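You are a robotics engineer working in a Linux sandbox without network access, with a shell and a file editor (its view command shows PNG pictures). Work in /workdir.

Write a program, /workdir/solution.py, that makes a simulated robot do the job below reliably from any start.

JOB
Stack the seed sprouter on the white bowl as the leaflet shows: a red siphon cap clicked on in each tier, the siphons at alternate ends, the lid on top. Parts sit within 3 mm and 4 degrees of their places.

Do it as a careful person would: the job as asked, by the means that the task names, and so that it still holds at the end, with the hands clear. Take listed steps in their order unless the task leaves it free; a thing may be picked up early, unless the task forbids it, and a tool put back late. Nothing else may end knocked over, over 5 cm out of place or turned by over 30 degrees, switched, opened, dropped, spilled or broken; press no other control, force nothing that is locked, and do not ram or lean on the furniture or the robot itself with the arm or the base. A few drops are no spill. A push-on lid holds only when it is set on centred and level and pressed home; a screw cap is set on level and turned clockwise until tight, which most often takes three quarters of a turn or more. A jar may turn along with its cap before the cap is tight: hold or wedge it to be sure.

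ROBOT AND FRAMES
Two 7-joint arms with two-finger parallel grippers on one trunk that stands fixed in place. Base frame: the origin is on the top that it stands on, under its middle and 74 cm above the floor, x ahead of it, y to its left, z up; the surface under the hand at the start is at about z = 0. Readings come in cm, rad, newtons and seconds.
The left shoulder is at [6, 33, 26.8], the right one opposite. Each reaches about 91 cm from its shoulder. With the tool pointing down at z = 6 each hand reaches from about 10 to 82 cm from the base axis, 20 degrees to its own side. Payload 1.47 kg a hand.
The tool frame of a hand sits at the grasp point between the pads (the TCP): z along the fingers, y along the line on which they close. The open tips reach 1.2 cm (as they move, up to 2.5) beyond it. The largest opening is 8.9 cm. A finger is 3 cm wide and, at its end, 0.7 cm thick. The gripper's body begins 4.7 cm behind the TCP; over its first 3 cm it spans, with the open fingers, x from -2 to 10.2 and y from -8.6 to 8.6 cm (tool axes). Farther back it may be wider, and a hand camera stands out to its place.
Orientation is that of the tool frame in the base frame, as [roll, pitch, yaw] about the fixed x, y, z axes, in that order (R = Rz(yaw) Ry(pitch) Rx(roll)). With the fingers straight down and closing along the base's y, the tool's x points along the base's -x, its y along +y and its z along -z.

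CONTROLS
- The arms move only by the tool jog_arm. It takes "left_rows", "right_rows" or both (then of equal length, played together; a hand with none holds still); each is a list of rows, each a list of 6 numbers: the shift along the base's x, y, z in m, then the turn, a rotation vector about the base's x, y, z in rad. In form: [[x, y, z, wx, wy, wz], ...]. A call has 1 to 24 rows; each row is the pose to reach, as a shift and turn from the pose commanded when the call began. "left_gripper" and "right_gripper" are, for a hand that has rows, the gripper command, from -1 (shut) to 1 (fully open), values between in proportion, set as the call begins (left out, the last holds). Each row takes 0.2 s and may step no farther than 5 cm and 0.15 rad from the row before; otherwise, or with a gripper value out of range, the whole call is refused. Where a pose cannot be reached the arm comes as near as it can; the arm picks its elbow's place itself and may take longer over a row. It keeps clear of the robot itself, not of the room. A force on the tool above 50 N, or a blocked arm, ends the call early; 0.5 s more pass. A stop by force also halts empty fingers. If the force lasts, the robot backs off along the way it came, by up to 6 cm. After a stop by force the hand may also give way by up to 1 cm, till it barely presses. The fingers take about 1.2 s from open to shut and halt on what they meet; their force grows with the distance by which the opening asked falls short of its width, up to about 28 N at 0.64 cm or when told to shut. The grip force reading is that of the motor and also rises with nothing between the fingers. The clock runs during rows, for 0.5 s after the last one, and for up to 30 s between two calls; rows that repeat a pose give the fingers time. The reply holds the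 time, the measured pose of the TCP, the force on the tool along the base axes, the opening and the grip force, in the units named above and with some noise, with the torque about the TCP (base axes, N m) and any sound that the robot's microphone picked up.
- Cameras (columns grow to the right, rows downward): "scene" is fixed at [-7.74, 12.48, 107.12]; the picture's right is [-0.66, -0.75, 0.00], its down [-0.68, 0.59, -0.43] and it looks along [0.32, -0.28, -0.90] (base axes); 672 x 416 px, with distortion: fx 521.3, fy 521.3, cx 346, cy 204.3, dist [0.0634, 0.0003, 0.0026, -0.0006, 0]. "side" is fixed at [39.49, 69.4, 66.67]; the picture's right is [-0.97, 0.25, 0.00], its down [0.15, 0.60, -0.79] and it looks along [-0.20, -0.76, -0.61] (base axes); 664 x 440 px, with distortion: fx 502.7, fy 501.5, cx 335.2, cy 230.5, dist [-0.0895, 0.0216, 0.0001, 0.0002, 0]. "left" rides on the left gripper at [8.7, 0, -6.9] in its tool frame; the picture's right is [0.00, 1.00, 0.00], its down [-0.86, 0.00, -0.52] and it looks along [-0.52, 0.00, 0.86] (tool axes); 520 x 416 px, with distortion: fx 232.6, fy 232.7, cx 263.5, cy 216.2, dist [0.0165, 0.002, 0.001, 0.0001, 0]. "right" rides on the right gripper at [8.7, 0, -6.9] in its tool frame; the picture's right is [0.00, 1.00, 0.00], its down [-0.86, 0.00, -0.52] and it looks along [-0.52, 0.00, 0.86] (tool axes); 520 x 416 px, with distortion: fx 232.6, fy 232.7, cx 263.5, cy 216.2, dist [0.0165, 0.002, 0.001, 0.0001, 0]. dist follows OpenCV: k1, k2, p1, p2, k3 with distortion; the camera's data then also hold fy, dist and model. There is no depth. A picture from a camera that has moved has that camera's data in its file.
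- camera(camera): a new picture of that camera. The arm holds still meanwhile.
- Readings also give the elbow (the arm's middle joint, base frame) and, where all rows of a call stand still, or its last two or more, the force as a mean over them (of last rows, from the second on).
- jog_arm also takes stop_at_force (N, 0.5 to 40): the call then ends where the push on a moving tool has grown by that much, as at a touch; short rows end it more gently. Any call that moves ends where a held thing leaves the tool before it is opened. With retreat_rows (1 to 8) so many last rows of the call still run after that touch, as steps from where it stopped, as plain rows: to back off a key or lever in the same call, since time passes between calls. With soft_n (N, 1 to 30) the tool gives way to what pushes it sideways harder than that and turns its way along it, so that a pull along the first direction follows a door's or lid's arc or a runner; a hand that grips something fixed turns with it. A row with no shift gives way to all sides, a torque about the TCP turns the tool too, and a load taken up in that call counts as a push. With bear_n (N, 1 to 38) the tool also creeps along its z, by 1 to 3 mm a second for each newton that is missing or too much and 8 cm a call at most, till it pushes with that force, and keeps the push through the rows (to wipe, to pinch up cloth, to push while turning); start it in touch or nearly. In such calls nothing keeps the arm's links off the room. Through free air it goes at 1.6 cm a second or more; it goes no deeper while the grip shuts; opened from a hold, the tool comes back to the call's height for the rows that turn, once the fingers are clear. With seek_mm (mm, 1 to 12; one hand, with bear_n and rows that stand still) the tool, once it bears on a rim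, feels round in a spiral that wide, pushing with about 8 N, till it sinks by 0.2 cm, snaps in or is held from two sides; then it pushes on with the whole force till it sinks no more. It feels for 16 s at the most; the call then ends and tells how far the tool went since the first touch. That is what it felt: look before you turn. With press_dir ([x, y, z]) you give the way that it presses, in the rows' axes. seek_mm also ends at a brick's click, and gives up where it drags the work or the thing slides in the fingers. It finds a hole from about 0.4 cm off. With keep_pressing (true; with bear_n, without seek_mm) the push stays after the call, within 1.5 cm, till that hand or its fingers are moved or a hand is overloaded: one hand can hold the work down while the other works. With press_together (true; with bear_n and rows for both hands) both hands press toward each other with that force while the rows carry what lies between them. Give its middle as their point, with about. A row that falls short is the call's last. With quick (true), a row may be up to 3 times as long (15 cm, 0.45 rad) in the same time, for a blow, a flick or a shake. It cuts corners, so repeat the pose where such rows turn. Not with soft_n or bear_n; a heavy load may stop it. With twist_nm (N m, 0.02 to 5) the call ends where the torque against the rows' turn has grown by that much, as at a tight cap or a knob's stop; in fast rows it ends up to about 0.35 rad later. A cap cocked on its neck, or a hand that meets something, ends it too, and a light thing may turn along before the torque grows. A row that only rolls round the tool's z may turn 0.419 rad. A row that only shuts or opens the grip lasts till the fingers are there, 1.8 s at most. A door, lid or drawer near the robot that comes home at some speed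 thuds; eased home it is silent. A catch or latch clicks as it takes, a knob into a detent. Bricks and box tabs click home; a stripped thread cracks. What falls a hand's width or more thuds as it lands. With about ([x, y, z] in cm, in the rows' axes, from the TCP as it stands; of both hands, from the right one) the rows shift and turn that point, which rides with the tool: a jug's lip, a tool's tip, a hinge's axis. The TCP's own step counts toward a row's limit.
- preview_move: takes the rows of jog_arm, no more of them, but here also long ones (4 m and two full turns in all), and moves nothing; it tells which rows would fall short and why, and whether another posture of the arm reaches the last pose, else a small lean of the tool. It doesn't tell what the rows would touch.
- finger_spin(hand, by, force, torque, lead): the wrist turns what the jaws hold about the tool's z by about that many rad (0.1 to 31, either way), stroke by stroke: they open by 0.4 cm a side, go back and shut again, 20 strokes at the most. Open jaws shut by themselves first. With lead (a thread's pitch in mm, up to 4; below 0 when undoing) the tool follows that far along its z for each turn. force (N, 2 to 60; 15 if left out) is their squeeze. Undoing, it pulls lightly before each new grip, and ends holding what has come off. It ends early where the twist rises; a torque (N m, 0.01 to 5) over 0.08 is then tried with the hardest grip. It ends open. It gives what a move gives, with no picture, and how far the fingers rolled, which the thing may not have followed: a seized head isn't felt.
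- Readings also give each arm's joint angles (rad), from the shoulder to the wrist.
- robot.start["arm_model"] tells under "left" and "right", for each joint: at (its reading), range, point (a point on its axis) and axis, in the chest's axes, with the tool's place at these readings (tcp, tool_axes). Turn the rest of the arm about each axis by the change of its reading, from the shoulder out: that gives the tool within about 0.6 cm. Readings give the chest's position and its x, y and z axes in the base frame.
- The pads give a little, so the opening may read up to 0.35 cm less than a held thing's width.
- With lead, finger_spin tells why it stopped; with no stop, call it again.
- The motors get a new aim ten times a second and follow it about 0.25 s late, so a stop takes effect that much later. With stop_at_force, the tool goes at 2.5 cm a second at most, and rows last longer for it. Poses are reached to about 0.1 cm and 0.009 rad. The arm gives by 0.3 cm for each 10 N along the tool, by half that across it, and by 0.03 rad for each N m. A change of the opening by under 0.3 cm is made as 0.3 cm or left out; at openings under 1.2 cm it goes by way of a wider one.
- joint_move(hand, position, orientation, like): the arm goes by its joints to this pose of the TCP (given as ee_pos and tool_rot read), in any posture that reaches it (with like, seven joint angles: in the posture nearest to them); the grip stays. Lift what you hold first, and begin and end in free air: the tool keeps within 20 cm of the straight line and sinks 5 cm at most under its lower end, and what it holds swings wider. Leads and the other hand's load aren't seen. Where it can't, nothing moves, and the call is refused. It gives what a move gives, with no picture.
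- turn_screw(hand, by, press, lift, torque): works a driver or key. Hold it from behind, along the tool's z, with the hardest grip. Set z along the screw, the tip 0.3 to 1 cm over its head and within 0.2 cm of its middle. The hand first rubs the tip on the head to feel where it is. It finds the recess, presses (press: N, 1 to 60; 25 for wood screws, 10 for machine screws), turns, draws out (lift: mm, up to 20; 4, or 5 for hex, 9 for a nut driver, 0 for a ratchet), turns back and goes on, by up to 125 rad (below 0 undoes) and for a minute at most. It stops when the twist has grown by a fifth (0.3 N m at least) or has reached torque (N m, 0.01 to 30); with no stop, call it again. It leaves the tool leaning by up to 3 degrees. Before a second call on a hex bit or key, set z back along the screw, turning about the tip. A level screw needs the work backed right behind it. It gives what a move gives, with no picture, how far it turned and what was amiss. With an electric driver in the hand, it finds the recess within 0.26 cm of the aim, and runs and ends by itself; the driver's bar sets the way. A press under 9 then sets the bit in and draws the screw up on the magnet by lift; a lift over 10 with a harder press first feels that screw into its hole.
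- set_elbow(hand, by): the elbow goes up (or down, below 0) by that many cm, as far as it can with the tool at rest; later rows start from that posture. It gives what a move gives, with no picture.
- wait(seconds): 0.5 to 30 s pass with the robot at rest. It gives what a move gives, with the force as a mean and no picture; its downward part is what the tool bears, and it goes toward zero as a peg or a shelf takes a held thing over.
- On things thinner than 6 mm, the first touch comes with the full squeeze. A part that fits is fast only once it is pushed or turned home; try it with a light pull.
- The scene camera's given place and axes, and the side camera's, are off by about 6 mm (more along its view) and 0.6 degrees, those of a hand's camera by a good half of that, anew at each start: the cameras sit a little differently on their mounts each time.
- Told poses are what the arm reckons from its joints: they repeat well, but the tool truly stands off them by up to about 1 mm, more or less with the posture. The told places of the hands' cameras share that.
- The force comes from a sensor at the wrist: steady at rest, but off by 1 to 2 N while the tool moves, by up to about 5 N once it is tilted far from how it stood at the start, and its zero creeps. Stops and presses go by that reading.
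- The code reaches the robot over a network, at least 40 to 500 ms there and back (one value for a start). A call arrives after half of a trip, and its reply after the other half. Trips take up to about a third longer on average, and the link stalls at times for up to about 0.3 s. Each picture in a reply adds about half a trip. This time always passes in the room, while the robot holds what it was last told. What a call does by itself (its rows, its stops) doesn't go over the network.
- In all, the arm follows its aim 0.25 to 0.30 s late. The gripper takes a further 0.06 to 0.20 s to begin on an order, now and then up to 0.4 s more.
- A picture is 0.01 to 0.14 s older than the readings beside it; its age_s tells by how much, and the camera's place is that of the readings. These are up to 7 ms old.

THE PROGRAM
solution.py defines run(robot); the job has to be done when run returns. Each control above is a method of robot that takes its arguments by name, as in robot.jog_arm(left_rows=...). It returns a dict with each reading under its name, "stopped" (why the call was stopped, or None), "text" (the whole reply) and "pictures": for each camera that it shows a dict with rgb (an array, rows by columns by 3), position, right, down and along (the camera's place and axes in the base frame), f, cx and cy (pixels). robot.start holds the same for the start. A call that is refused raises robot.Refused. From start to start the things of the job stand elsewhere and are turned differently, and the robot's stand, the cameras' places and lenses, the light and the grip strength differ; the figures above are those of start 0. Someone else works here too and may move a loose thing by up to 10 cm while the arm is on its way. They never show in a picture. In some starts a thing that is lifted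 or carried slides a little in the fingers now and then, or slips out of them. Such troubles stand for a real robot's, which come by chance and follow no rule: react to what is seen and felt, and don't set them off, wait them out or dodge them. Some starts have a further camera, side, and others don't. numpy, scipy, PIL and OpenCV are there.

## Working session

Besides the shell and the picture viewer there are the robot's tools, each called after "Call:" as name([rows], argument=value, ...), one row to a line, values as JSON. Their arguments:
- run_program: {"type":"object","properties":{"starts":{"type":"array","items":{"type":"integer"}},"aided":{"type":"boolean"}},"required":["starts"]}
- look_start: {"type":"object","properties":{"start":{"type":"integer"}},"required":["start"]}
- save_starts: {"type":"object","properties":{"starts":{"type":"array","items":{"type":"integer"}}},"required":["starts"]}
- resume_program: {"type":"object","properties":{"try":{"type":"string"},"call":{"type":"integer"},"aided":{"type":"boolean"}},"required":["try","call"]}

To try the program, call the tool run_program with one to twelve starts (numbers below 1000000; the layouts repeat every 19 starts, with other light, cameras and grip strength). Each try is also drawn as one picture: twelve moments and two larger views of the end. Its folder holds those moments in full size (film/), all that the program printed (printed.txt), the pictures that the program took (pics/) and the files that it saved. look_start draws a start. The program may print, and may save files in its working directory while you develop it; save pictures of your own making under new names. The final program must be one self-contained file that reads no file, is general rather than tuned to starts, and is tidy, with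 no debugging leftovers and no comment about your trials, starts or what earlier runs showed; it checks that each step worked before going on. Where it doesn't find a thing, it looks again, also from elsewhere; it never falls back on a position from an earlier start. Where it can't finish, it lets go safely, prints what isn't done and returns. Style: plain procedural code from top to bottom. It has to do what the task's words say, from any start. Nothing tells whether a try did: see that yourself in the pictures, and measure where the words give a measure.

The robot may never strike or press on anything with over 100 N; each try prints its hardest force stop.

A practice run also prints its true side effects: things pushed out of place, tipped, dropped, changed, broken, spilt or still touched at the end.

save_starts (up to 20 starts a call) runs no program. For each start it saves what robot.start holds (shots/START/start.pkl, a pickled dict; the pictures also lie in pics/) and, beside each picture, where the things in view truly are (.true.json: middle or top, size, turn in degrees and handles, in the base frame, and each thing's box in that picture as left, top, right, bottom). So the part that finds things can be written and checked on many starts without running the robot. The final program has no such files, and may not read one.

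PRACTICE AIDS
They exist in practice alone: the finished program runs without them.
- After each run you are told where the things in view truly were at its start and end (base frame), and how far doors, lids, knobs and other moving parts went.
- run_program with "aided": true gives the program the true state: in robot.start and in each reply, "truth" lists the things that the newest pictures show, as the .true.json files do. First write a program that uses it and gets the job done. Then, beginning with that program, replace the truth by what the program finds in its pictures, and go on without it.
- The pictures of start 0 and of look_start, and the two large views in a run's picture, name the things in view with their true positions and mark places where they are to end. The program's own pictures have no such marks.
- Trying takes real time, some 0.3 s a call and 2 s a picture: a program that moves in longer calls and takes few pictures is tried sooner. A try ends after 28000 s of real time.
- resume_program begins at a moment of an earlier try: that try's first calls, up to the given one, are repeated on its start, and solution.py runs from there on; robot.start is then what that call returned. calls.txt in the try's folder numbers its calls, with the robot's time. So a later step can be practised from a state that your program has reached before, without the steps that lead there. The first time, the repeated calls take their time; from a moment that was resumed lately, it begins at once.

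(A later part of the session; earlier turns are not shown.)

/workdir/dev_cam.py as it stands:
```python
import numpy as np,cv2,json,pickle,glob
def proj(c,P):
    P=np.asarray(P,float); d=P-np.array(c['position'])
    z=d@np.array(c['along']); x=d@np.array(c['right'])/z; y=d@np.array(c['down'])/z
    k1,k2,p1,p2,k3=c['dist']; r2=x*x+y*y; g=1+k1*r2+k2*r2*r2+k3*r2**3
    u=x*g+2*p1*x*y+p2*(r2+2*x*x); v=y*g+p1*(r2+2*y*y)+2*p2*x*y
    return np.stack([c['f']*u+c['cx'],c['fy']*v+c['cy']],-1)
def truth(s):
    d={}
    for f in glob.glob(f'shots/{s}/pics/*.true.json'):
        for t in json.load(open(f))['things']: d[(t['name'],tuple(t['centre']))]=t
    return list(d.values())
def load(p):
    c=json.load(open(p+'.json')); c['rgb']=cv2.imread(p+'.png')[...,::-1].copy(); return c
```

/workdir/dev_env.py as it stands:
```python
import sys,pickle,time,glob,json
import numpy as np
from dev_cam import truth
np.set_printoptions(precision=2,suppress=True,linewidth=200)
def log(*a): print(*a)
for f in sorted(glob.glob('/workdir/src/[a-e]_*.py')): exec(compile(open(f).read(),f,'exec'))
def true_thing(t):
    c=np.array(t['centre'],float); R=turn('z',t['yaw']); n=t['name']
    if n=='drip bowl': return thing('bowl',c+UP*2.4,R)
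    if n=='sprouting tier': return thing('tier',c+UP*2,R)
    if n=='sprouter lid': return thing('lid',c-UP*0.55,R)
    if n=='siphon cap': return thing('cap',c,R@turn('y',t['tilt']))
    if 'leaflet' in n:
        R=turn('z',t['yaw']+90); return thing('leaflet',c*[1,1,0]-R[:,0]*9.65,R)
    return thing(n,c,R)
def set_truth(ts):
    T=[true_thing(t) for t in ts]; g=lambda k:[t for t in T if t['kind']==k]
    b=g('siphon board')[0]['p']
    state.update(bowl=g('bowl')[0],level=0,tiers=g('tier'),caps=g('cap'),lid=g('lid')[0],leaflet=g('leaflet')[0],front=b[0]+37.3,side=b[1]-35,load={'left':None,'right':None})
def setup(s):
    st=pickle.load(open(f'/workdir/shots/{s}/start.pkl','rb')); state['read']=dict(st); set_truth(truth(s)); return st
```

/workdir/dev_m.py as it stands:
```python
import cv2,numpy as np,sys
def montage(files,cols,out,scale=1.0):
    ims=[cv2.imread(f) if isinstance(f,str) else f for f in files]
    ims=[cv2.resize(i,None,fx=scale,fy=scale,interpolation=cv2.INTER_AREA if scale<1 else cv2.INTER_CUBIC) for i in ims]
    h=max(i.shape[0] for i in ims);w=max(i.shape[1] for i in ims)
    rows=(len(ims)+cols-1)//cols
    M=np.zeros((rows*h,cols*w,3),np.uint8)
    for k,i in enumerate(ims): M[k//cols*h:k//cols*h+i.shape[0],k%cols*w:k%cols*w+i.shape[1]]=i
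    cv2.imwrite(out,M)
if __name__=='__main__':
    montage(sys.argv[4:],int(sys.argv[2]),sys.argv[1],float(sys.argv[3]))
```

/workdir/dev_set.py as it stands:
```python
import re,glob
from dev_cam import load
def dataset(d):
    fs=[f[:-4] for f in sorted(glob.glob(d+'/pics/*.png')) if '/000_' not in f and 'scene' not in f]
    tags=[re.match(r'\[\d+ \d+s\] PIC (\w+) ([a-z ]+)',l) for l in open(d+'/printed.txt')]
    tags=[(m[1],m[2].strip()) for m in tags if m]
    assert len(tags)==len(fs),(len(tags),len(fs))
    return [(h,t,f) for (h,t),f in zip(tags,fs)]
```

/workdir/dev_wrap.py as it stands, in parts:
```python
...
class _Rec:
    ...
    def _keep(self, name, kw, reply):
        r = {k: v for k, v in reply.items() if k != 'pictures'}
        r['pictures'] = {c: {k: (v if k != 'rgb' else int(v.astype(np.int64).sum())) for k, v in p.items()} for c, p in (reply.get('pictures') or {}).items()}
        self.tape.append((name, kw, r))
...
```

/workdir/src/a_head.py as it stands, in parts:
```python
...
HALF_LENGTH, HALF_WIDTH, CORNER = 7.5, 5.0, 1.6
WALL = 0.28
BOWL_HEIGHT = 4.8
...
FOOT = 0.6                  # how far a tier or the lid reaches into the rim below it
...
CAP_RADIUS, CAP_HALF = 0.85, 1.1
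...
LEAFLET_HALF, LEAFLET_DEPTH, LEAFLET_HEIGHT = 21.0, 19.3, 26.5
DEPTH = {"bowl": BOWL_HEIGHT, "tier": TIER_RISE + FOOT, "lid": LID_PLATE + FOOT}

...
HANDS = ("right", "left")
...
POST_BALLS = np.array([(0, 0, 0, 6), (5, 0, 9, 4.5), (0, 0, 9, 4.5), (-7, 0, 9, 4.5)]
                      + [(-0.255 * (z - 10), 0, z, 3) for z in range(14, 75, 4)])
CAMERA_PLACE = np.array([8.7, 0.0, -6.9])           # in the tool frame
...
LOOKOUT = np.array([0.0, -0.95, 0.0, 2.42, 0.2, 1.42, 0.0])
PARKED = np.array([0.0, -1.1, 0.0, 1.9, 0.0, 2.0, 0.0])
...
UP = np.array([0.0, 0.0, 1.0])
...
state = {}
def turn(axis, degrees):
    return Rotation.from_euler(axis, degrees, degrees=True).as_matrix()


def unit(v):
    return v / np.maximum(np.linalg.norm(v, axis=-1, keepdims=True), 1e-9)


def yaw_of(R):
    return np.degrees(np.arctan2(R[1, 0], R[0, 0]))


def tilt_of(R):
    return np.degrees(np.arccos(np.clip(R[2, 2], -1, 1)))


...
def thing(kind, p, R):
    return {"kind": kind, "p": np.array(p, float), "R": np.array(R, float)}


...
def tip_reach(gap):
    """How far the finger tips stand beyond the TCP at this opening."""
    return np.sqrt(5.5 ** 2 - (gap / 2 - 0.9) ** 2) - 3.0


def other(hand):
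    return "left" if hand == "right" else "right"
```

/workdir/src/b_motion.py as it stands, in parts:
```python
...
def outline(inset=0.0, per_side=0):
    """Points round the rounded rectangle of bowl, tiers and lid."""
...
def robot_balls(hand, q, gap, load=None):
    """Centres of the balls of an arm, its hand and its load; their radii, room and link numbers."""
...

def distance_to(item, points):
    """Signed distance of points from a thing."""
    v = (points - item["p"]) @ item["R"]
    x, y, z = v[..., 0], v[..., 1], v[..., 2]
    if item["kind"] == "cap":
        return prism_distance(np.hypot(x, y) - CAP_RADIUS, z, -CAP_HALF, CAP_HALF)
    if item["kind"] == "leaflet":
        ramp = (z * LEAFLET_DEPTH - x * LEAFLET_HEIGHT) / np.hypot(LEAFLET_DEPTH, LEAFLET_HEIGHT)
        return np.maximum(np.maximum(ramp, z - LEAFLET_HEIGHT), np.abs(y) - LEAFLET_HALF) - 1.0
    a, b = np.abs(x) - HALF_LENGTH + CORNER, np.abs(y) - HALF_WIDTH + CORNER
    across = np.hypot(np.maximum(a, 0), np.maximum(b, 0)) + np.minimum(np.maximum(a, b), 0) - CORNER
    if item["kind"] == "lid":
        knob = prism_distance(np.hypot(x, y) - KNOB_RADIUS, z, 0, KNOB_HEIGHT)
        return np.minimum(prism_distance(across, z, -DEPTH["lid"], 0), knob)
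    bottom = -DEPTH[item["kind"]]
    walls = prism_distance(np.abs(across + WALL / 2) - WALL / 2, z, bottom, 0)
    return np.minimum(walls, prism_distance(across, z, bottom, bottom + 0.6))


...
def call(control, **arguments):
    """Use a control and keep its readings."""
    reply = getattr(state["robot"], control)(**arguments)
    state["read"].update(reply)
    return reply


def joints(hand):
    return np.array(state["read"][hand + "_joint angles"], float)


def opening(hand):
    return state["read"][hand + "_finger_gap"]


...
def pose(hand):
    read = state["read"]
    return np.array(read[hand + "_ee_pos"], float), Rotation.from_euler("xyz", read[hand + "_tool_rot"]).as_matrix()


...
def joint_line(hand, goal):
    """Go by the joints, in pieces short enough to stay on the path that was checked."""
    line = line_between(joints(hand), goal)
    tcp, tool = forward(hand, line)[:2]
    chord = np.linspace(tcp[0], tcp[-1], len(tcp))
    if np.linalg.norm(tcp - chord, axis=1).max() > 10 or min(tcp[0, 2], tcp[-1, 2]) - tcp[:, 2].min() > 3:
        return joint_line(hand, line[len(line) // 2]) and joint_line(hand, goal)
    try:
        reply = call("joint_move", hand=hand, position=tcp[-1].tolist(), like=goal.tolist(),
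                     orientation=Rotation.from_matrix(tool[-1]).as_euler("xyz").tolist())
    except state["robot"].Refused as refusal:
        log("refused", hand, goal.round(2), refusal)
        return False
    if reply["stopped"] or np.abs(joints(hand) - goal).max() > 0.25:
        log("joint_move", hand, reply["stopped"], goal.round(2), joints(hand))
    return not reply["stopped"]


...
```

View /workdir/v/a.png

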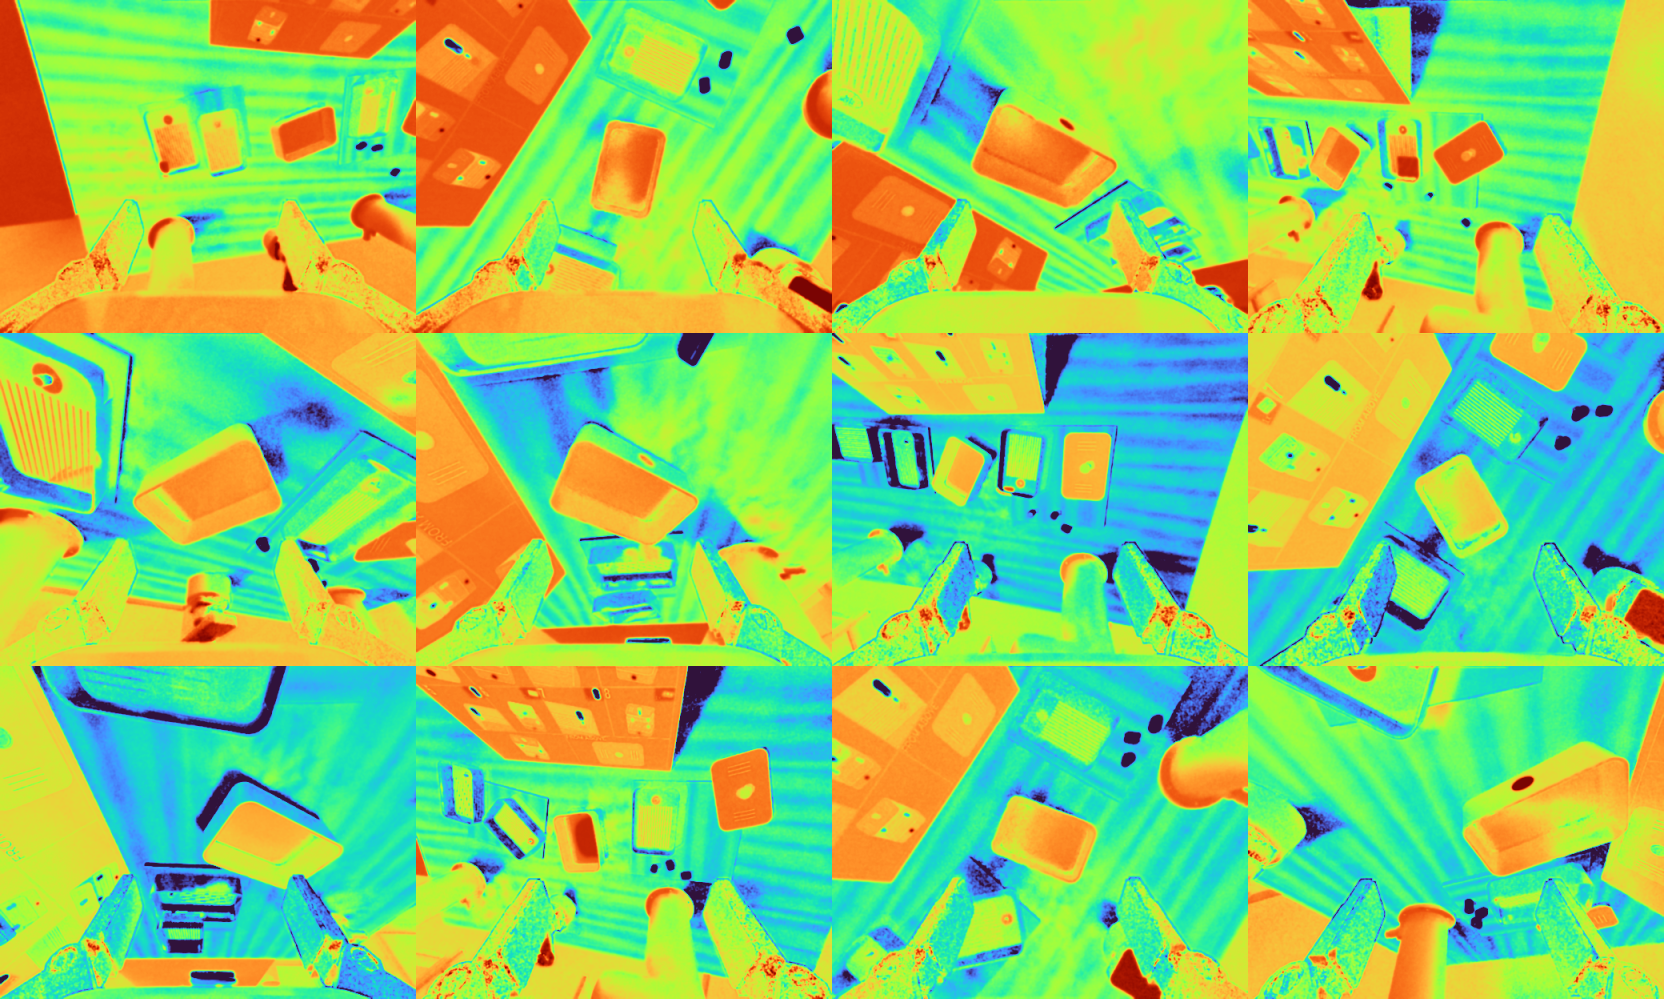

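```bash
cd /workdir && cat > src/c_vision.py <<'E'
# ---------------------------------------------------------------- pictures

def placed(item, points):
    return points @ item["R"].T + item["p"]


def moved(item, change):
    """The thing shifted and turned about its origin, both along its own axes."""
    turned = item["R"] @ Rotation.from_rotvec(change[3:]).as_matrix()
    return {**item, "p": item["p"] + item["R"] @ change[:3], "R": turned}


def held(hand):
    """What a hand holds, in the base frame."""
    p, R = pose(hand)
    load = state["load"][hand]
    return thing(load["kind"], p + R @ load["p"], R @ load["R"])


def in_tool(p, R, item):
    return thing(item["kind"], (item["p"] - p) @ R, R.T @ item["R"])


def corners(kind):
    """Points whose hull is the thing; for all but a cap, the first ring of them is the rim."""
    if kind == "cap":
        angles = np.linspace(0, 2 * np.pi, 32, endpoint=False)
        rings = ((CAP_RADIUS, -CAP_HALF), (CAP_RADIUS, CAP_HALF - 0.12), (CAP_RADIUS - 0.12, CAP_HALF))
        return np.vstack([np.c_[r * np.cos(angles), r * np.sin(angles), np.full(32, z)] for r, z in rings])
    if kind == "leaflet":
        side = ((-1, 0), (LEAFLET_DEPTH, 0), (LEAFLET_DEPTH, LEAFLET_HEIGHT), (LEAFLET_DEPTH - 1, LEAFLET_HEIGHT))
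        return np.array([(x, s * (LEAFLET_HALF + 1), z) for x, z in side for s in (-1, 1)])
    rings = ((0, 0), (0, FOOT - DEPTH[kind]), (WALL, -DEPTH[kind]))
    return np.vstack([np.c_[outline(inset), np.full(len(outline()), z)] for inset, z in rings])


def in_camera(view, points):
    camera = moved(view["told"], state["mount"][view["name"]])
    return (points - camera["p"]) @ camera["R"]


def eye(view):
    return moved(view["told"], state["mount"][view["name"]])["p"]


def project(view, points):
    v = in_camera(view, points)
    x, y = np.clip(np.moveaxis(v[..., :2] / np.maximum(v[..., 2:], 0.05), -1, 0), -30, 30)
    k1, k2, p1, p2, k3 = view["dist"]
    r2 = np.minimum(x * x + y * y, 2.5)
    gain = 1 + r2 * (k1 + r2 * (k2 + r2 * k3))
    bent = [x * gain + 2 * p1 * x * y + p2 * (r2 + 2 * x * x), y * gain + p1 * (r2 + 2 * y * y) + 2 * p2 * x * y]
    return np.stack(bent, -1) * view["focal"] + view["centre"]


def ray(view, pixel):
    K = np.array([[view["focal"][0], 0, view["centre"][0]], [0, view["focal"][1], view["centre"][1]], [0, 0, 1]])
    flat = cv2.undistortPoints(np.array([[pixel]], float), K, view["dist"])[0, 0]
    return unit(moved(view["told"], state["mount"][view["name"]])["R"] @ np.r_[flat, 1])


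def sample(image, pixels):
    return map_coordinates(image, [pixels[..., 1], pixels[..., 0]], order=1, output=np.float32)


def cover(view, mask, points):
    """Blank out what lies behind the hull of these points."""
    ahead = points[in_camera(view, points)[:, 2] > 0.5]
    if len(ahead) >= 3:
        cv2.fillConvexPoly(mask, cv2.convexHull(project(view, ahead).round().astype(np.int32)), 0)


def free_pixels(view, hand):
    """1 where neither the camera's own hand nor another part of the robot is in the way."""
    mask = np.zeros(view["shape"], np.float32)
    mask[3:-3, 3:-3] = 1
    star = unit(np.array([v for v in np.ndindex(3, 3, 3) if v != (1, 1, 1)]) - 1.0)
    for centre, radius in zip(POST_BALLS[:, :3], POST_BALLS[:, 3]):
        cover(view, mask, centre + radius * star)
    for arm in HANDS:
        centres, radii, _, links = robot_balls(arm, joints(arm), opening(arm))
        for centre, radius, link in zip(centres[0], radii, links):
            if arm != hand or link <= 2:
                cover(view, mask, centre + (radius + 0.5) * star)
    if hand in HANDS:
        p, R = pose(hand)
        inner, tip = opening(hand) / 2, tip_reach(opening(hand))
        finger = np.array([(x, y, z) for x in (-1.7, 1.7) for y, z in (
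            (inner - 0.1, tip + 0.15), (inner + 0.9, tip + 0.15), (inner + 1.6, tip - 3), (inner - 0.1, -4.7),
            (5.5 + 0.75 * inner, -4.7))])
        body = np.array([(x, y, z) for x in (-3.0, 3.2) for y in (-6, 6) for z in (-4.5, -7)])
        for part in (finger, finger * [1, -1, 1], body):
            cover(view, mask, part @ R.T + p)
    return mask


def take_picture(name):
    """A picture with maps of how green, white and red it is when set against the table's wood."""
    call("wait", seconds=0.5)
    return read_picture(name, state["robot"].camera(camera=name)["pictures"][name])


def read_picture(name, shot):
    axes = Rotation.from_matrix(np.c_[shot["right"], shot["down"], shot["along"]]).as_matrix()
    view = {"name": name, "told": thing("camera", shot["position"], axes), "shape": shot["rgb"].shape[:2],
            "focal": np.array([shot["f"], shot.get("fy", shot["f"])]), "centre": np.array([shot["cx"], shot["cy"]]),
            "dist": np.array(shot.get("dist", np.zeros(5)), float)}
    view["free"] = free_pixels(view, name)
    rgb = cv2.GaussianBlur(np.asarray(shot["rgb"], np.float32), (0, 0), 0.7)
    if name not in state["wood"]:
        pixels = project(view, ground_grid(10, 60, -45, 50, 1.0, 0.0))
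        colours = np.stack([sample(rgb[..., k], pixels) for k in range(3)], -1)[sample(view["free"], pixels) > 0.5]
        colours = (colours + 1) / (colours[:, :1] + 1)
        warm = colours[(colours[:, 1] < 0.97) & (colours[:, 1] > 0.55)]
        state["wood"][name] = np.median(warm[warm[:, 2] <= np.percentile(warm[:, 2], 75)], axis=0)
    r, g, b = np.moveaxis(rgb / state["wood"][name], -1, 0)
    plain = 0.68 * r + 0.32 * b
    view["bright"] = r
    view["blue"] = np.log((b + 6) / (r + 6))
    view["amount"] = {"green": g - plain, "white": b - r, "red": r - g}
    green = np.clip((np.log((g + 6) / (plain + 6)) - 0.08) / 0.2, 0, 1)
    view["share"] = {"green": green, "white": np.clip((view["blue"] - 0.06) / 0.2, 0, 1) * (1 - green),
                     "red": np.clip((np.log((r + 6) / (g + 6)) - 0.2) / 0.4, 0, 1)}
    return view


def hide(view, items):
    """The same picture with these things blanked out."""
    mask = view["free"].copy()
    for item in items:
        if item is not None:
            cover(view, mask, placed(item, corners(item["kind"]) * 1.04))
    return {**view, "free": mask}


def ground_grid(x0, x1, y0, y1, cell, z):
    y, x = np.meshgrid(np.arange(y0, y1, cell), np.arange(x0, x1, cell))
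    return np.stack([x, y, np.full(x.shape, z)], -1)


def from_above(views, colour, grid):
    """How much of a colour the points of a grid show (0.5 where no picture has them), and which are seen."""
    total, weight = np.zeros((2,) + grid.shape[:-1], np.float32)
    for view in views:
        pixels = project(view, grid)
        steep = np.abs(unit(grid - eye(view))[..., 2]) ** 12 * (sample(view["free"], pixels) > 0.99)
        total += steep * sample(view["share"][colour], pixels)
        weight += steep
    return np.where(weight > 0, total / (weight + 1e-20), 0.5).astype(np.float32), weight > 0


# ---------------------------------------------------------------- fitting outlines

def edge_points(view, item, reach, rim_only):
    """Where a thing's outline runs in a picture: its own points, their pixels and normals, and how many were sought."""
    local = corners(item["kind"])
    v = in_camera(view, placed(item, local))
    flat = v[:, :2] / np.maximum(v[:, 2:], 0.5) * view["focal"]
    a = cv2.convexHull(flat.astype(np.float32), returnPoints=False)[:, 0]
    b = np.roll(a, -1)
    length = np.linalg.norm(flat[b] - flat[a], axis=1)
    ends = np.cumsum(length)
    along = np.linspace(0, ends[-1], 48 if item["kind"] == "cap" else 160, endpoint=False)
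    k = np.searchsorted(ends, along, side="right")
    points = local[b[k]] + ((ends[k] - along) / length[k])[:, None] * (local[a[k]] - local[b[k]])
    pixels = project(view, placed(item, points))
    normals = unit(flat[b[k]] - flat[a[k]])[:, ::-1] * [1, -1]
    use = (sample(view["free"], pixels + 3 * normals) > 0.99) & (sample(view["free"], pixels - 3 * normals) > 0.99)
    if rim_only:
        use &= points[:, 2] > -1e-6
    points, pixels, normals = points[use], pixels[use], normals[use]
    steps = np.arange(-reach - 4, reach + 4.1, 0.25)
    across = pixels[:, None] + steps[:, None] * normals[:, None]
    colour = COLOUR[item["kind"]]
    share = sample(view["share"][colour], across)
    profile = share if reach > 2 else sample(view["amount"][colour], across)
    fall = -gaussian_filter1d(profile, 3, axis=1, order=1)
    fall *= (sample(view["free"], across) > 0.99) * (1 - 0.4 * (steps / reach) ** 2 * (reach > 2))
    best = fall[:, 16:-16].argmax(1) + 16
    rows = np.arange(len(best))
    before, peak, after = fall[rows, best - 1], fall[rows, best], fall[rows, best + 1]
    offset = steps[best] + 0.125 * np.clip((after - before) / np.maximum(2 * peak - before - after, 1e-6), -1, 1)
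    good = (share[rows, best - 8] - share[rows, best + 12] > 0.25) & (peak >= np.maximum(before, after))
    return points[good], (pixels + offset[:, None] * normals)[good], normals[good], len(points)


def edge_errors(view, item, edges):
    points, pixels, normals, _ = edges
    return ((project(view, placed(item, points)) - pixels) * normals).sum(1)


def fit(views, item, doubt, reaches=(12, 6, 3, 2, 2), rim_only=False):
    """Lay a thing's outline on the pictures' edges; doubt tells how far each of its six freedoms may be off.

    The result also holds the share of the outline that was found, and how well that fixes its place.
    """
    doubt = np.array(doubt, float)
    change = np.zeros(6)
    for reach in reaches:
        edges = [edge_points(view, moved(item, change * doubt), reach, rim_only) for view in views]

        def errors(x):
            return np.concatenate([edge_errors(view, moved(item, x * doubt), e) for view, e in zip(views, edges)] + [x])

        solution = least_squares(errors, change, loss="cauchy", f_scale=max(0.5, reach / 4), max_nfev=25)
        change = solution.x
    near = np.abs(solution.fun[:-6]) < 1.0
    J = solution.jac[:-6][near]
    spread = np.sqrt(np.diag(np.linalg.inv(J.T @ J + np.eye(6)))) * doubt
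    return {**moved(item, change * doubt), "found": near.sum() / max(sum(e[3] for e in edges), 20),
            "spread": np.linalg.norm(spread[:3]), "edges": edges}


# ---------------------------------------------------------------- finding things

def find_trays(views, kind, height, box, count):
    """The best places for a bowl, tier or lid within a box (x0, x1, y0, y1), each with its score."""
    cell = 0.4
    grid = ground_grid(box[0] - 10, box[1] + 10, box[2] - 10, box[3] + 10, cell, height - (1.5 if kind == "tier" else 0))
    image = from_above(views, COLOUR[kind], grid)[0]
    stamp = ground_grid(-10.4, 10.5, -10.4, 10.5, cell, 0.0)
    knob = 0.0
    if kind != "tier":
        green, seen = from_above(views, "green", grid + UP * (1.0 if kind == "lid" else -2.0))
        knob = np.minimum(cv2.dilate(cv2.blur(green * seen, (3, 3)), np.ones((7, 7))), 0.8) - 0.4
        knob *= 0.6 if kind == "lid" else -0.6
    yaws = np.arange(0, 180, 6)
    scores = []
    for yaw in yaws:
        d = across_outline(stamp @ turn("z", yaw))
        inner, outer = (d < -0.2) & (d > -2.5), (d > 0.2) & (d < 1.6)
        kernel = (inner / inner.sum() - 0.8 * outer / outer.sum()).astype(np.float32)
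        scores.append(cv2.filter2D(image, -1, kernel)[25:-25, 25:-25])
    scores = np.array(scores) + (knob[25:-25, 25:-25] if kind != "tier" else 0.0)
    grid = grid[25:-25, 25:-25]
    found = []
    for _ in range(count):
        k, i, j = np.unravel_index(scores.argmax(), scores.shape)
        found.append({**thing(kind, [*grid[i, j, :2], height], turn("z", yaws[k])), "score": scores[k, i, j]})
        scores[:, across_outline((grid - found[-1]["p"]) @ found[-1]["R"]) < 3.5] = -1
    return found


def find_leaflet(views):
    """The leaflet is a long white sheet whose lower edge stands on the table, facing the robot."""
    grid = ground_grid(25, 80, -60, 70, 0.5, 0.0)
    image = from_above(views, "white", grid)[0]
    stamp = ground_grid(-10, 10.1, -26, 26.1, 0.5, 0.0)
    best = (-np.inf, None)
    for yaw in np.arange(-16, 17, 1.0):
        x, y, _ = np.moveaxis(stamp @ turn("z", yaw), -1, 0)
        inner = (x > 0) & (x < 2) & (np.abs(y) < LEAFLET_HALF)
        outer = (np.abs(x) < 2) & (np.abs(y) < LEAFLET_HALF + 3) & ~inner
        score = cv2.filter2D(image, -1, (inner / inner.sum() - outer / outer.sum()).astype(np.float32))
        if score.max() > best[0]:
            best = (score.max(), thing("leaflet", grid.reshape(-1, 3)[score.argmax()], turn("z", yaw)))
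    log("leaflet", best[0], best[1]["p"], yaw_of(best[1]["R"]))
    return best[1] if best[0] > 0.4 else None


def find_table_ends(views):
    """How far the wood runs to the right, where a wall stands, and to the left."""
    grid = ground_grid(12, 42, -90, 90, 1.0, 0.0)
    white, seen = from_above(views, "white", grid)
    wood = ((white < 0.25) & seen).mean(0) > 0.35
    return grid[0, wood, 1].min() + 1.0, grid[0, wood, 1].max() - 1.0


def red_spots(view, height):
    """Cap-sized red spots: each with its place at this height, its pixel and its outline."""
    count, labels, stats, centres = cv2.connectedComponentsWithStats(
        ((view["share"]["red"] > 0.5) & (view["free"] > 0)).astype(np.uint8))
    spots = []
    for k in np.flatnonzero(stats[1:count, 4] >= 5) + 1:
        direction = ray(view, centres[k])
        p = eye(view) + direction * (height - eye(view)[2]) / min(direction[2], -0.1)
        area = stats[k, 4] * (in_camera(view, p)[2] / view["focal"][0]) ** 2
        if 0.5 < area < 16 and view["share"]["red"][labels == k].max() > 0.8:
            hull = cv2.convexHull(np.argwhere(labels == k)[:, ::-1].astype(np.float32))[:, 0]
            spots.append({"p": p, "pixel": hull.min(0) / 2 + hull.max(0) / 2, "hull": hull, "area": area})
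    return spots


def axes_about(z):
    x = unit(np.cross([0.0, 1.0, 0.0] if abs(z[1]) < 0.7 else [1.0, 0.0, 0.0], z))
    return np.c_[x, np.cross(z, x), z]


def fit_cap(views, spots):
    """A cap from its spot in each of two or more pictures, with either end taken for the shut one."""
    across = [np.eye(3) - np.outer(d, d) for d in (ray(view, spot["pixel"]) for view, spot in zip(views, spots))]
    p = np.linalg.solve(sum(across), sum(M @ eye(view) for M, view in zip(across, views)))
    angles = np.linspace(0, 2 * np.pi, 16, endpoint=False)
    ways = np.array([np.cos(angles), np.sin(angles)])

    def misfit(cap):
        gaps = [(project(view, placed(cap, corners("cap"))) @ ways).max(0) - (spot["hull"] @ ways).max(0)
                for view, spot in zip(views, spots)]
        return sum(np.var(gap[:8] + gap[8:]) for gap in gaps)

    axes = [UP] + [turn("z", yaw) @ turn("y", tilt) @ UP for tilt in (30, 60, 90) for yaw in range(0, 360, 15)]
    cap = min((thing("cap", p, axes_about(z)) for z in axes), key=misfit)
    return fit(views, cap, (1, 1, 1, 0.5, 0.5, 1e-3), (4, 3, 2, 2))


def hole_votes(view, cap):
    """Above 0 where the picture shows that the cap's z points to its shut end, below 0 for the reverse."""
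    angles = np.linspace(0, 2 * np.pi, 16, endpoint=False)
    circle = np.c_[np.cos(angles), np.sin(angles), np.zeros(16)]
    for end in (-1, 1):
        middle = UP * end * CAP_HALF
        facing = unit(eye(view) - placed(cap, middle)) @ cap["R"][:, 2] * end
        inner, outer = (project(view, placed(cap, middle + radius * circle)) for radius in (0.2, 0.68))
        if facing > 0.35 and sample(view["free"], outer).min() > 0.99:
            ratio = sample(view["bright"], inner).mean() / np.median(sample(view["bright"], outer))
            log("   end", end, "facing", facing, "ratio", ratio)
            return end * np.clip((ratio - 0.72) / 0.2, -1, 1) * min(1.0, (facing - 0.3) / 0.25)
    return 0.0


def spigot_votes(view, tier):
    """Above 0 where the spigot is at the tier's +x end: it is round, and the ribs stop short of it."""
    marks = []
    for end in (1, -1):
        patch = ground_grid(4.0, 6.3, -3.2, 3.21, 0.08, -3.5) * [end, 1, 1]
        pixels = project(view, placed(tier, patch))
        image = np.log(sample(view["bright"], pixels) + 10)
        seen = sample(view["free"], pixels) > 0.99
        image = np.where(seen, image, np.nan)
        side = np.abs(patch[0, :, 1])
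        strips = np.nanmean(image, axis=0) if seen.any(0).all() else np.zeros(len(side))
        ribs = np.abs(strips - gaussian_filter1d(strips, 3))[(side > 1.4) & (side < 3)].mean()
        steps = np.abs(image[4:] - image[:-4])[:, side < 1.0]
        marks.append((ribs + 1e-3, np.nanmean(steps) + 1e-3, seen.mean()))
    (ribs_a, round_a, seen_a), (ribs_b, round_b, seen_b) = marks
    log("   ribs", np.log(ribs_b / ribs_a), "round", np.log(round_a / round_b), seen_a, seen_b)
    return np.log(ribs_b / ribs_a) + np.log(round_a / round_b) if min(seen_a, seen_b) > 0.9 else 0.0


def dot_votes(view, bowl):
    """Above 0 where the picture shows that the bowl's blue dot is on its -y wall, below 0 for the reverse."""
    angles = np.linspace(0, 2 * np.pi, 12, endpoint=False)
    for side in (-1, 1):
        middle = np.array([0.0, side * HALF_WIDTH, -BOWL_HEIGHT / 2])
        disc = middle + 0.55 * np.c_[np.cos(angles), np.zeros(12), np.sin(angles)]
        pixels = project(view, placed(bowl, np.array([disc, disc + [2.3, 0, 0], disc - [2.3, 0, 0]])))
        facing = unit(eye(view) - placed(bowl, middle)) @ bowl["R"][:, 1] * side
        if facing > 0.25 and sample(view["free"], pixels).min() > 0.99:
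            blue = sample(view["blue"], pixels).mean(1)
            log("   dot side", side, "facing", facing, blue[0] - blue[1:].mean())
            return -side * np.clip((blue[0] - blue[1:].mean() - 0.12) / 0.1, -1, 1)
    return 0.0
E
python - <<'E'
p='/workdir/src/b_motion.py'; s=open(p).read()
s=s.replace('''    a, b = np.abs(x) - HALF_LENGTH + CORNER, np.abs(y) - HALF_WIDTH + CORNER
    across = np.hypot(np.maximum(a, 0), np.maximum(b, 0)) + np.minimum(np.maximum(a, b), 0) - CORNER
''','''    across = across_outline(v)
''')
s=s.replace('''def distance_to(item, points):''','''def across_outline(points):
    """Signed distance from the rounded rectangle, as seen from above."""
    a, b = np.abs(points[..., 0]) - HALF_LENGTH + CORNER, np.abs(points[..., 1]) - HALF_WIDTH + CORNER
    return np.hypot(np.maximum(a, 0), np.maximum(b, 0)) + np.minimum(np.maximum(a, b), 0) - CORNER


def distance_to(item, points):''')
open(p,'w').write(s)
p='/workdir/src/a_head.py'; s=open(p).read()
s=s.replace('''DEPTH = {''','''COLOUR = {"bowl": "white", "tier": "green", "lid": "white", "cap": "red"}
DEPTH = {''')
open(p,'w').write(s)
E
cat > dev_v1.py <<'E'
from dev_env import *
from dev_set import *
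from dev_m import montage
def fake(h,c):
    Rc=Rotation.from_matrix(np.c_[c['right'],c['down'],c['along']]).as_matrix()
    A=np.c_[[0,1,0],[-0.857,0,-0.5152],[-0.5152,0,0.857]]
    R=Rc@A.T; p=np.array(c['position'])-R@CAMERA_PLACE
    state['read'].update({h+'_ee_pos':p,h+'_tool_rot':Rotation.from_matrix(R).as_euler('xyz'),h+'_finger_gap':8.9,other(h)+'_finger_gap':8.9,h+'_joint angles':LOOKOUT,other(h)+'_joint angles':PARKED})
def getview(h,f):
    c=load(f); fake(h,c); v=read_picture(h,c); v['rgb']=c['rgb']; return v
def begin(s):
    setup(s%19); state.update(wood={},mount={k:np.zeros(6) for k in ('left','right','scene','side')})
def draw(v,items,edges=()):
    im=(v['rgb'][...,::-1]*(0.5+0.5*v['free'][...,None])*1.3).clip(0,255).astype(np.uint8).copy()
    for it in items:
        px=project(v,placed(it,corners(it['kind'])[:(28 if it['kind'] not in('cap','leaflet') else None)]))
        cv2.polylines(im,[(cv2.convexHull(px.astype(np.float32))*16).astype(np.int32)],True,(255,0,255),1,cv2.LINE_AA,4)
    for e in edges:
        for q in e[1]: im[int(round(q[1])),int(round(q[0]))]=(0,255,255)
    return im
def d(t): return '%s %s y%.1f t%.1f'%(t['kind'],t['p'],yaw_of(t['R']),tilt_of(t['R']))+''.join(' %s=%.2f'%(k,t[k]) for k in('score','found','spread') if k in t)
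if __name__=='__main__':
  ims=[]
  for s in (19,21,25,27,31,34):
    begin(s); D=dataset(f'runs/011_start{s}'); t0=time.time()
    V=[getview(h,f) for h,t,f in D[:2]]
    print('START',s,state['wood'],'side',state['side'],d(state['leaflet']))
    leaf=find_leaflet(V); print(find_table_ends(V)); V=[hide(v,[leaf]) for v in V]
    box=(10,58,state['side']+8,52)
    F=find_trays(V,'tier',4.9,box,4)+find_trays(V,'bowl',4.8,box,2)+find_trays(V,'lid',1.8,box,2)
    for f in F: print('  ',d(f))
    print('  ',[(sp['p'],round(sp['area'],1)) for sp in red_spots(V[0],1.5)],time.time()-t0)
    ims+=[draw(v,[f for f in F if f['score']>0.4]) for v in V]
  montage(ims,4,'v/a.png',0.85)
E
python dev_v1.py
```

```text
START 19 {'right': array([1.  , 0.78, 0.57], dtype=float32), 'left': array([1.  , 0.77, 0.54], dtype=float32)} side -69.4 leaflet [42.26 -9.49  0.  ] y-3.0 t0.0
leaflet 0.9104502 [42.5 -9.5  0. ] -3.0000000000000004
(np.float64(-64.0), np.float64(49.0))
   tier [34.4 23.8  4.9] y168.0 t0.0 score=0.92
   tier [ 30.  -27.8   4.9] y0.0 t0.0 score=0.89
   tier [26.   9.4  4.9] y42.0 t0.0 score=0.81
   tier [50.   9.4  4.9] y0.0 t0.0 score=0.29
   bowl [23.6 -9.   4.8] y6.0 t0.0 score=1.03
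   bowl [ 40.  -43.4   4.8] y18.0 t0.0 score=0.78
   lid [ 37.2 -45.4   1.8] y18.0 t0.0 score=1.21
   lid [22.8 -8.2  1.8] y6.0 t0.0 score=0.39
   [(array([ 18.79, -32.39,   1.5 ]), np.float64(4.4)), (array([ 17.38, -28.42,   1.5 ]), np.float64(3.2)), (array([ 16.42, -36.47,   1.5 ]), np.float64(4.6))] 0.5206794738769531
START 21 {'right': array([1.  , 0.79, 0.53], dtype=float32), 'left': array([1.  , 0.78, 0.52], dtype=float32)} side -64.4 leaflet [52.36 -8.34  0.  ] y2.0 t0.0
leaflet 0.89374554 [52.5 -9.   0. ] 2.0
(np.float64(-63.0), np.float64(55.0))
   tier [ 40.  -22.8   4.9] y0.0 t0.0 score=0.97
   tier [31.6 29.2  4.9] y42.0 t0.0 score=0.90
   tier [36.  14.   4.9] y0.0 t0.0 score=0.81
   tier [ 10.  -51.6   4.9] y60.0 t0.0 score=0.27
   bowl [40.4 -5.2  4.8] y72.0 t0.0 score=1.03
   bowl [ 42.  -36.8   4.8] y108.0 t0.0 score=0.80
   lid [ 43.2 -40.    1.8] y108.0 t0.0 score=1.23
   lid [40.4 -4.   1.8] y72.0 t0.0 score=0.54
   [(array([ 29.41, -24.29,   1.5 ]), np.float64(3.5)), (array([ 28.1 , -32.54,   1.5 ]), np.float64(3.9)), (array([ 22.9, -36. ,   1.5]), np.float64(3.1))] 0.4782600402832031
START 25 {'right': array([1.  , 0.81, 0.59], dtype=float32), 'left': array([1.  , 0.81, 0.59], dtype=float32)} side -64.2 leaflet [52.56 -0.19  0.  ] y-3.0 t0.0
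leaflet 0.92653525 [52.5  0.   0. ] -3.0000000000000004
(np.float64(-64.0), np.float64(53.0))
   tier [ 38.8 -22.2   4.9] y6.0 t0.0 score=0.94
   tier [32.4 18.2  4.9] y6.0 t0.0 score=0.90
   tier [33.6 30.2  4.9] y6.0 t0.0 score=0.87
   tier [ 54.8 -16.2   4.9] y84.0 t0.0 score=0.26
   bowl [33.2 -3.8  4.8] y108.0 t0.0 score=1.03
   bowl [ 35.6 -40.6   4.8] y168.0 t0.0 score=0.74
   lid [ 38.8 -41.8   1.8] y162.0 t0.0 score=1.21
   lid [32.8 -2.6  1.8] y108.0 t0.0 score=0.58
   [(array([ 28.81, -23.56,   1.5 ]), np.float64(3.7)), (array([ 27.9 , -29.28,   1.5 ]), np.float64(3.8)), (array([ 19.69, -39.61,   1.5 ]), np.float64(4.3))] 0.4762430191040039
START 27 {'right': array([1.  , 0.8 , 0.59], dtype=float32), 'left': array([1.  , 0.78, 0.56], dtype=float32)} side -48.7 leaflet [41.36 12.04  0.  ] y-2.0 t0.0
leaflet 0.846457 [41.5 13.   0. ] -1.0
(np.float64(-49.0), np.float64(65.0))
   tier [26.8 28.5  4.9] y0.0 t0.0 score=0.98
   tier [30.4 46.9  4.9] y18.0 t0.0 score=0.86
   tier [32.8 -5.5  4.9] y96.0 t0.0 score=0.60
   tier [45.2 -4.3  4.9] y96.0 t0.0 score=0.27
   bowl [26.8 12.1  4.8] y144.0 t0.0 score=1.12
   bowl [ 32.  -26.3   4.8] y126.0 t0.0 score=0.79
   lid [ 29.6 -23.5   1.8] y126.0 t0.0 score=1.14
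   lid [ 25.2 -12.7   1.8] y102.0 t0.0 score=0.53
   [(array([19.3 , -0.98,  1.5 ]), np.float64(2.6)), (array([ 17.78, -13.42,   1.5 ]), np.float64(1.5)), (array([ 10.57, -23.57,   1.5 ]), np.float64(3.7))] 0.4665203094482422
START 31 {'right': array([1.  , 0.75, 0.5 ], dtype=float32), 'left': array([1.  , 0.75, 0.5 ], dtype=float32)} side -59.4 leaflet [46.75  0.1   0.  ] y0.0 t0.0
leaflet 0.95045197 [46.5  0.   0. ] 0.0
(np.float64(-58.0), np.float64(58.0))
   tier [39.2 31.   4.9] y90.0 t0.0 score=0.97
   tier [ 35.2 -15.8   4.9] y174.0 t0.0 score=0.90
   tier [34.8 15.8  4.9] y0.0 t0.0 score=0.89
   tier [50.4 16.2  4.9] y84.0 t0.0 score=0.28
   bowl [32.4 -0.2  4.8] y150.0 t0.0 score=1.07
   bowl [ 38.  -30.6   4.8] y0.0 t0.0 score=0.79
   lid [ 34.8 -30.6   1.8] y0.0 t0.0 score=1.23
   lid [32.8  1.   1.8] y150.0 t0.0 score=0.44
   [(array([ 22.92, -18.53,   1.5 ]), np.float64(1.3)), (array([ 22.52, -24.3 ,   1.5 ]), np.float64(2.5)), (array([ 19.18, -27.5 ,   1.5 ]), np.float64(3.8))] 0.46555423736572266
START 34 {'right': array([1.  , 0.77, 0.54], dtype=float32), 'left': array([1.  , 0.78, 0.54], dtype=float32)} side -54.8 leaflet [48.15  3.43  0.  ] y1.0 t0.0
leaflet 0.9086769 [48.5  4.   0. ] -1.0
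(np.float64(-53.0), np.float64(64.0))
   tier [28.  20.4  4.9] y0.0 t0.0 score=0.92
   tier [ 34.  -13.2   4.9] y174.0 t0.0 score=0.79
   tier [28.4 41.2  4.9] y48.0 t0.0 score=0.71
   tier [52.4 20.   4.9] y84.0 t0.0 score=0.28
   bowl [30.   4.8  4.8] y84.0 t0.0 score=1.05
   bowl [ 37.2 -30.8   4.8] y150.0 t0.0 score=0.77
   lid [ 34.4 -29.2   1.8] y150.0 t0.0 score=1.21
   lid [24.8 34.   1.8] y42.0 t0.0 score=0.57
   [(array([22.6 , -7.42,  1.5 ]), np.float64(3.5)), (array([ 22.58, -15.62,   1.5 ]), np.float64(3.3)), (array([ 17.03, -21.17,   1.5 ]), np.float64(3.6))] 0.47680163383483887
```

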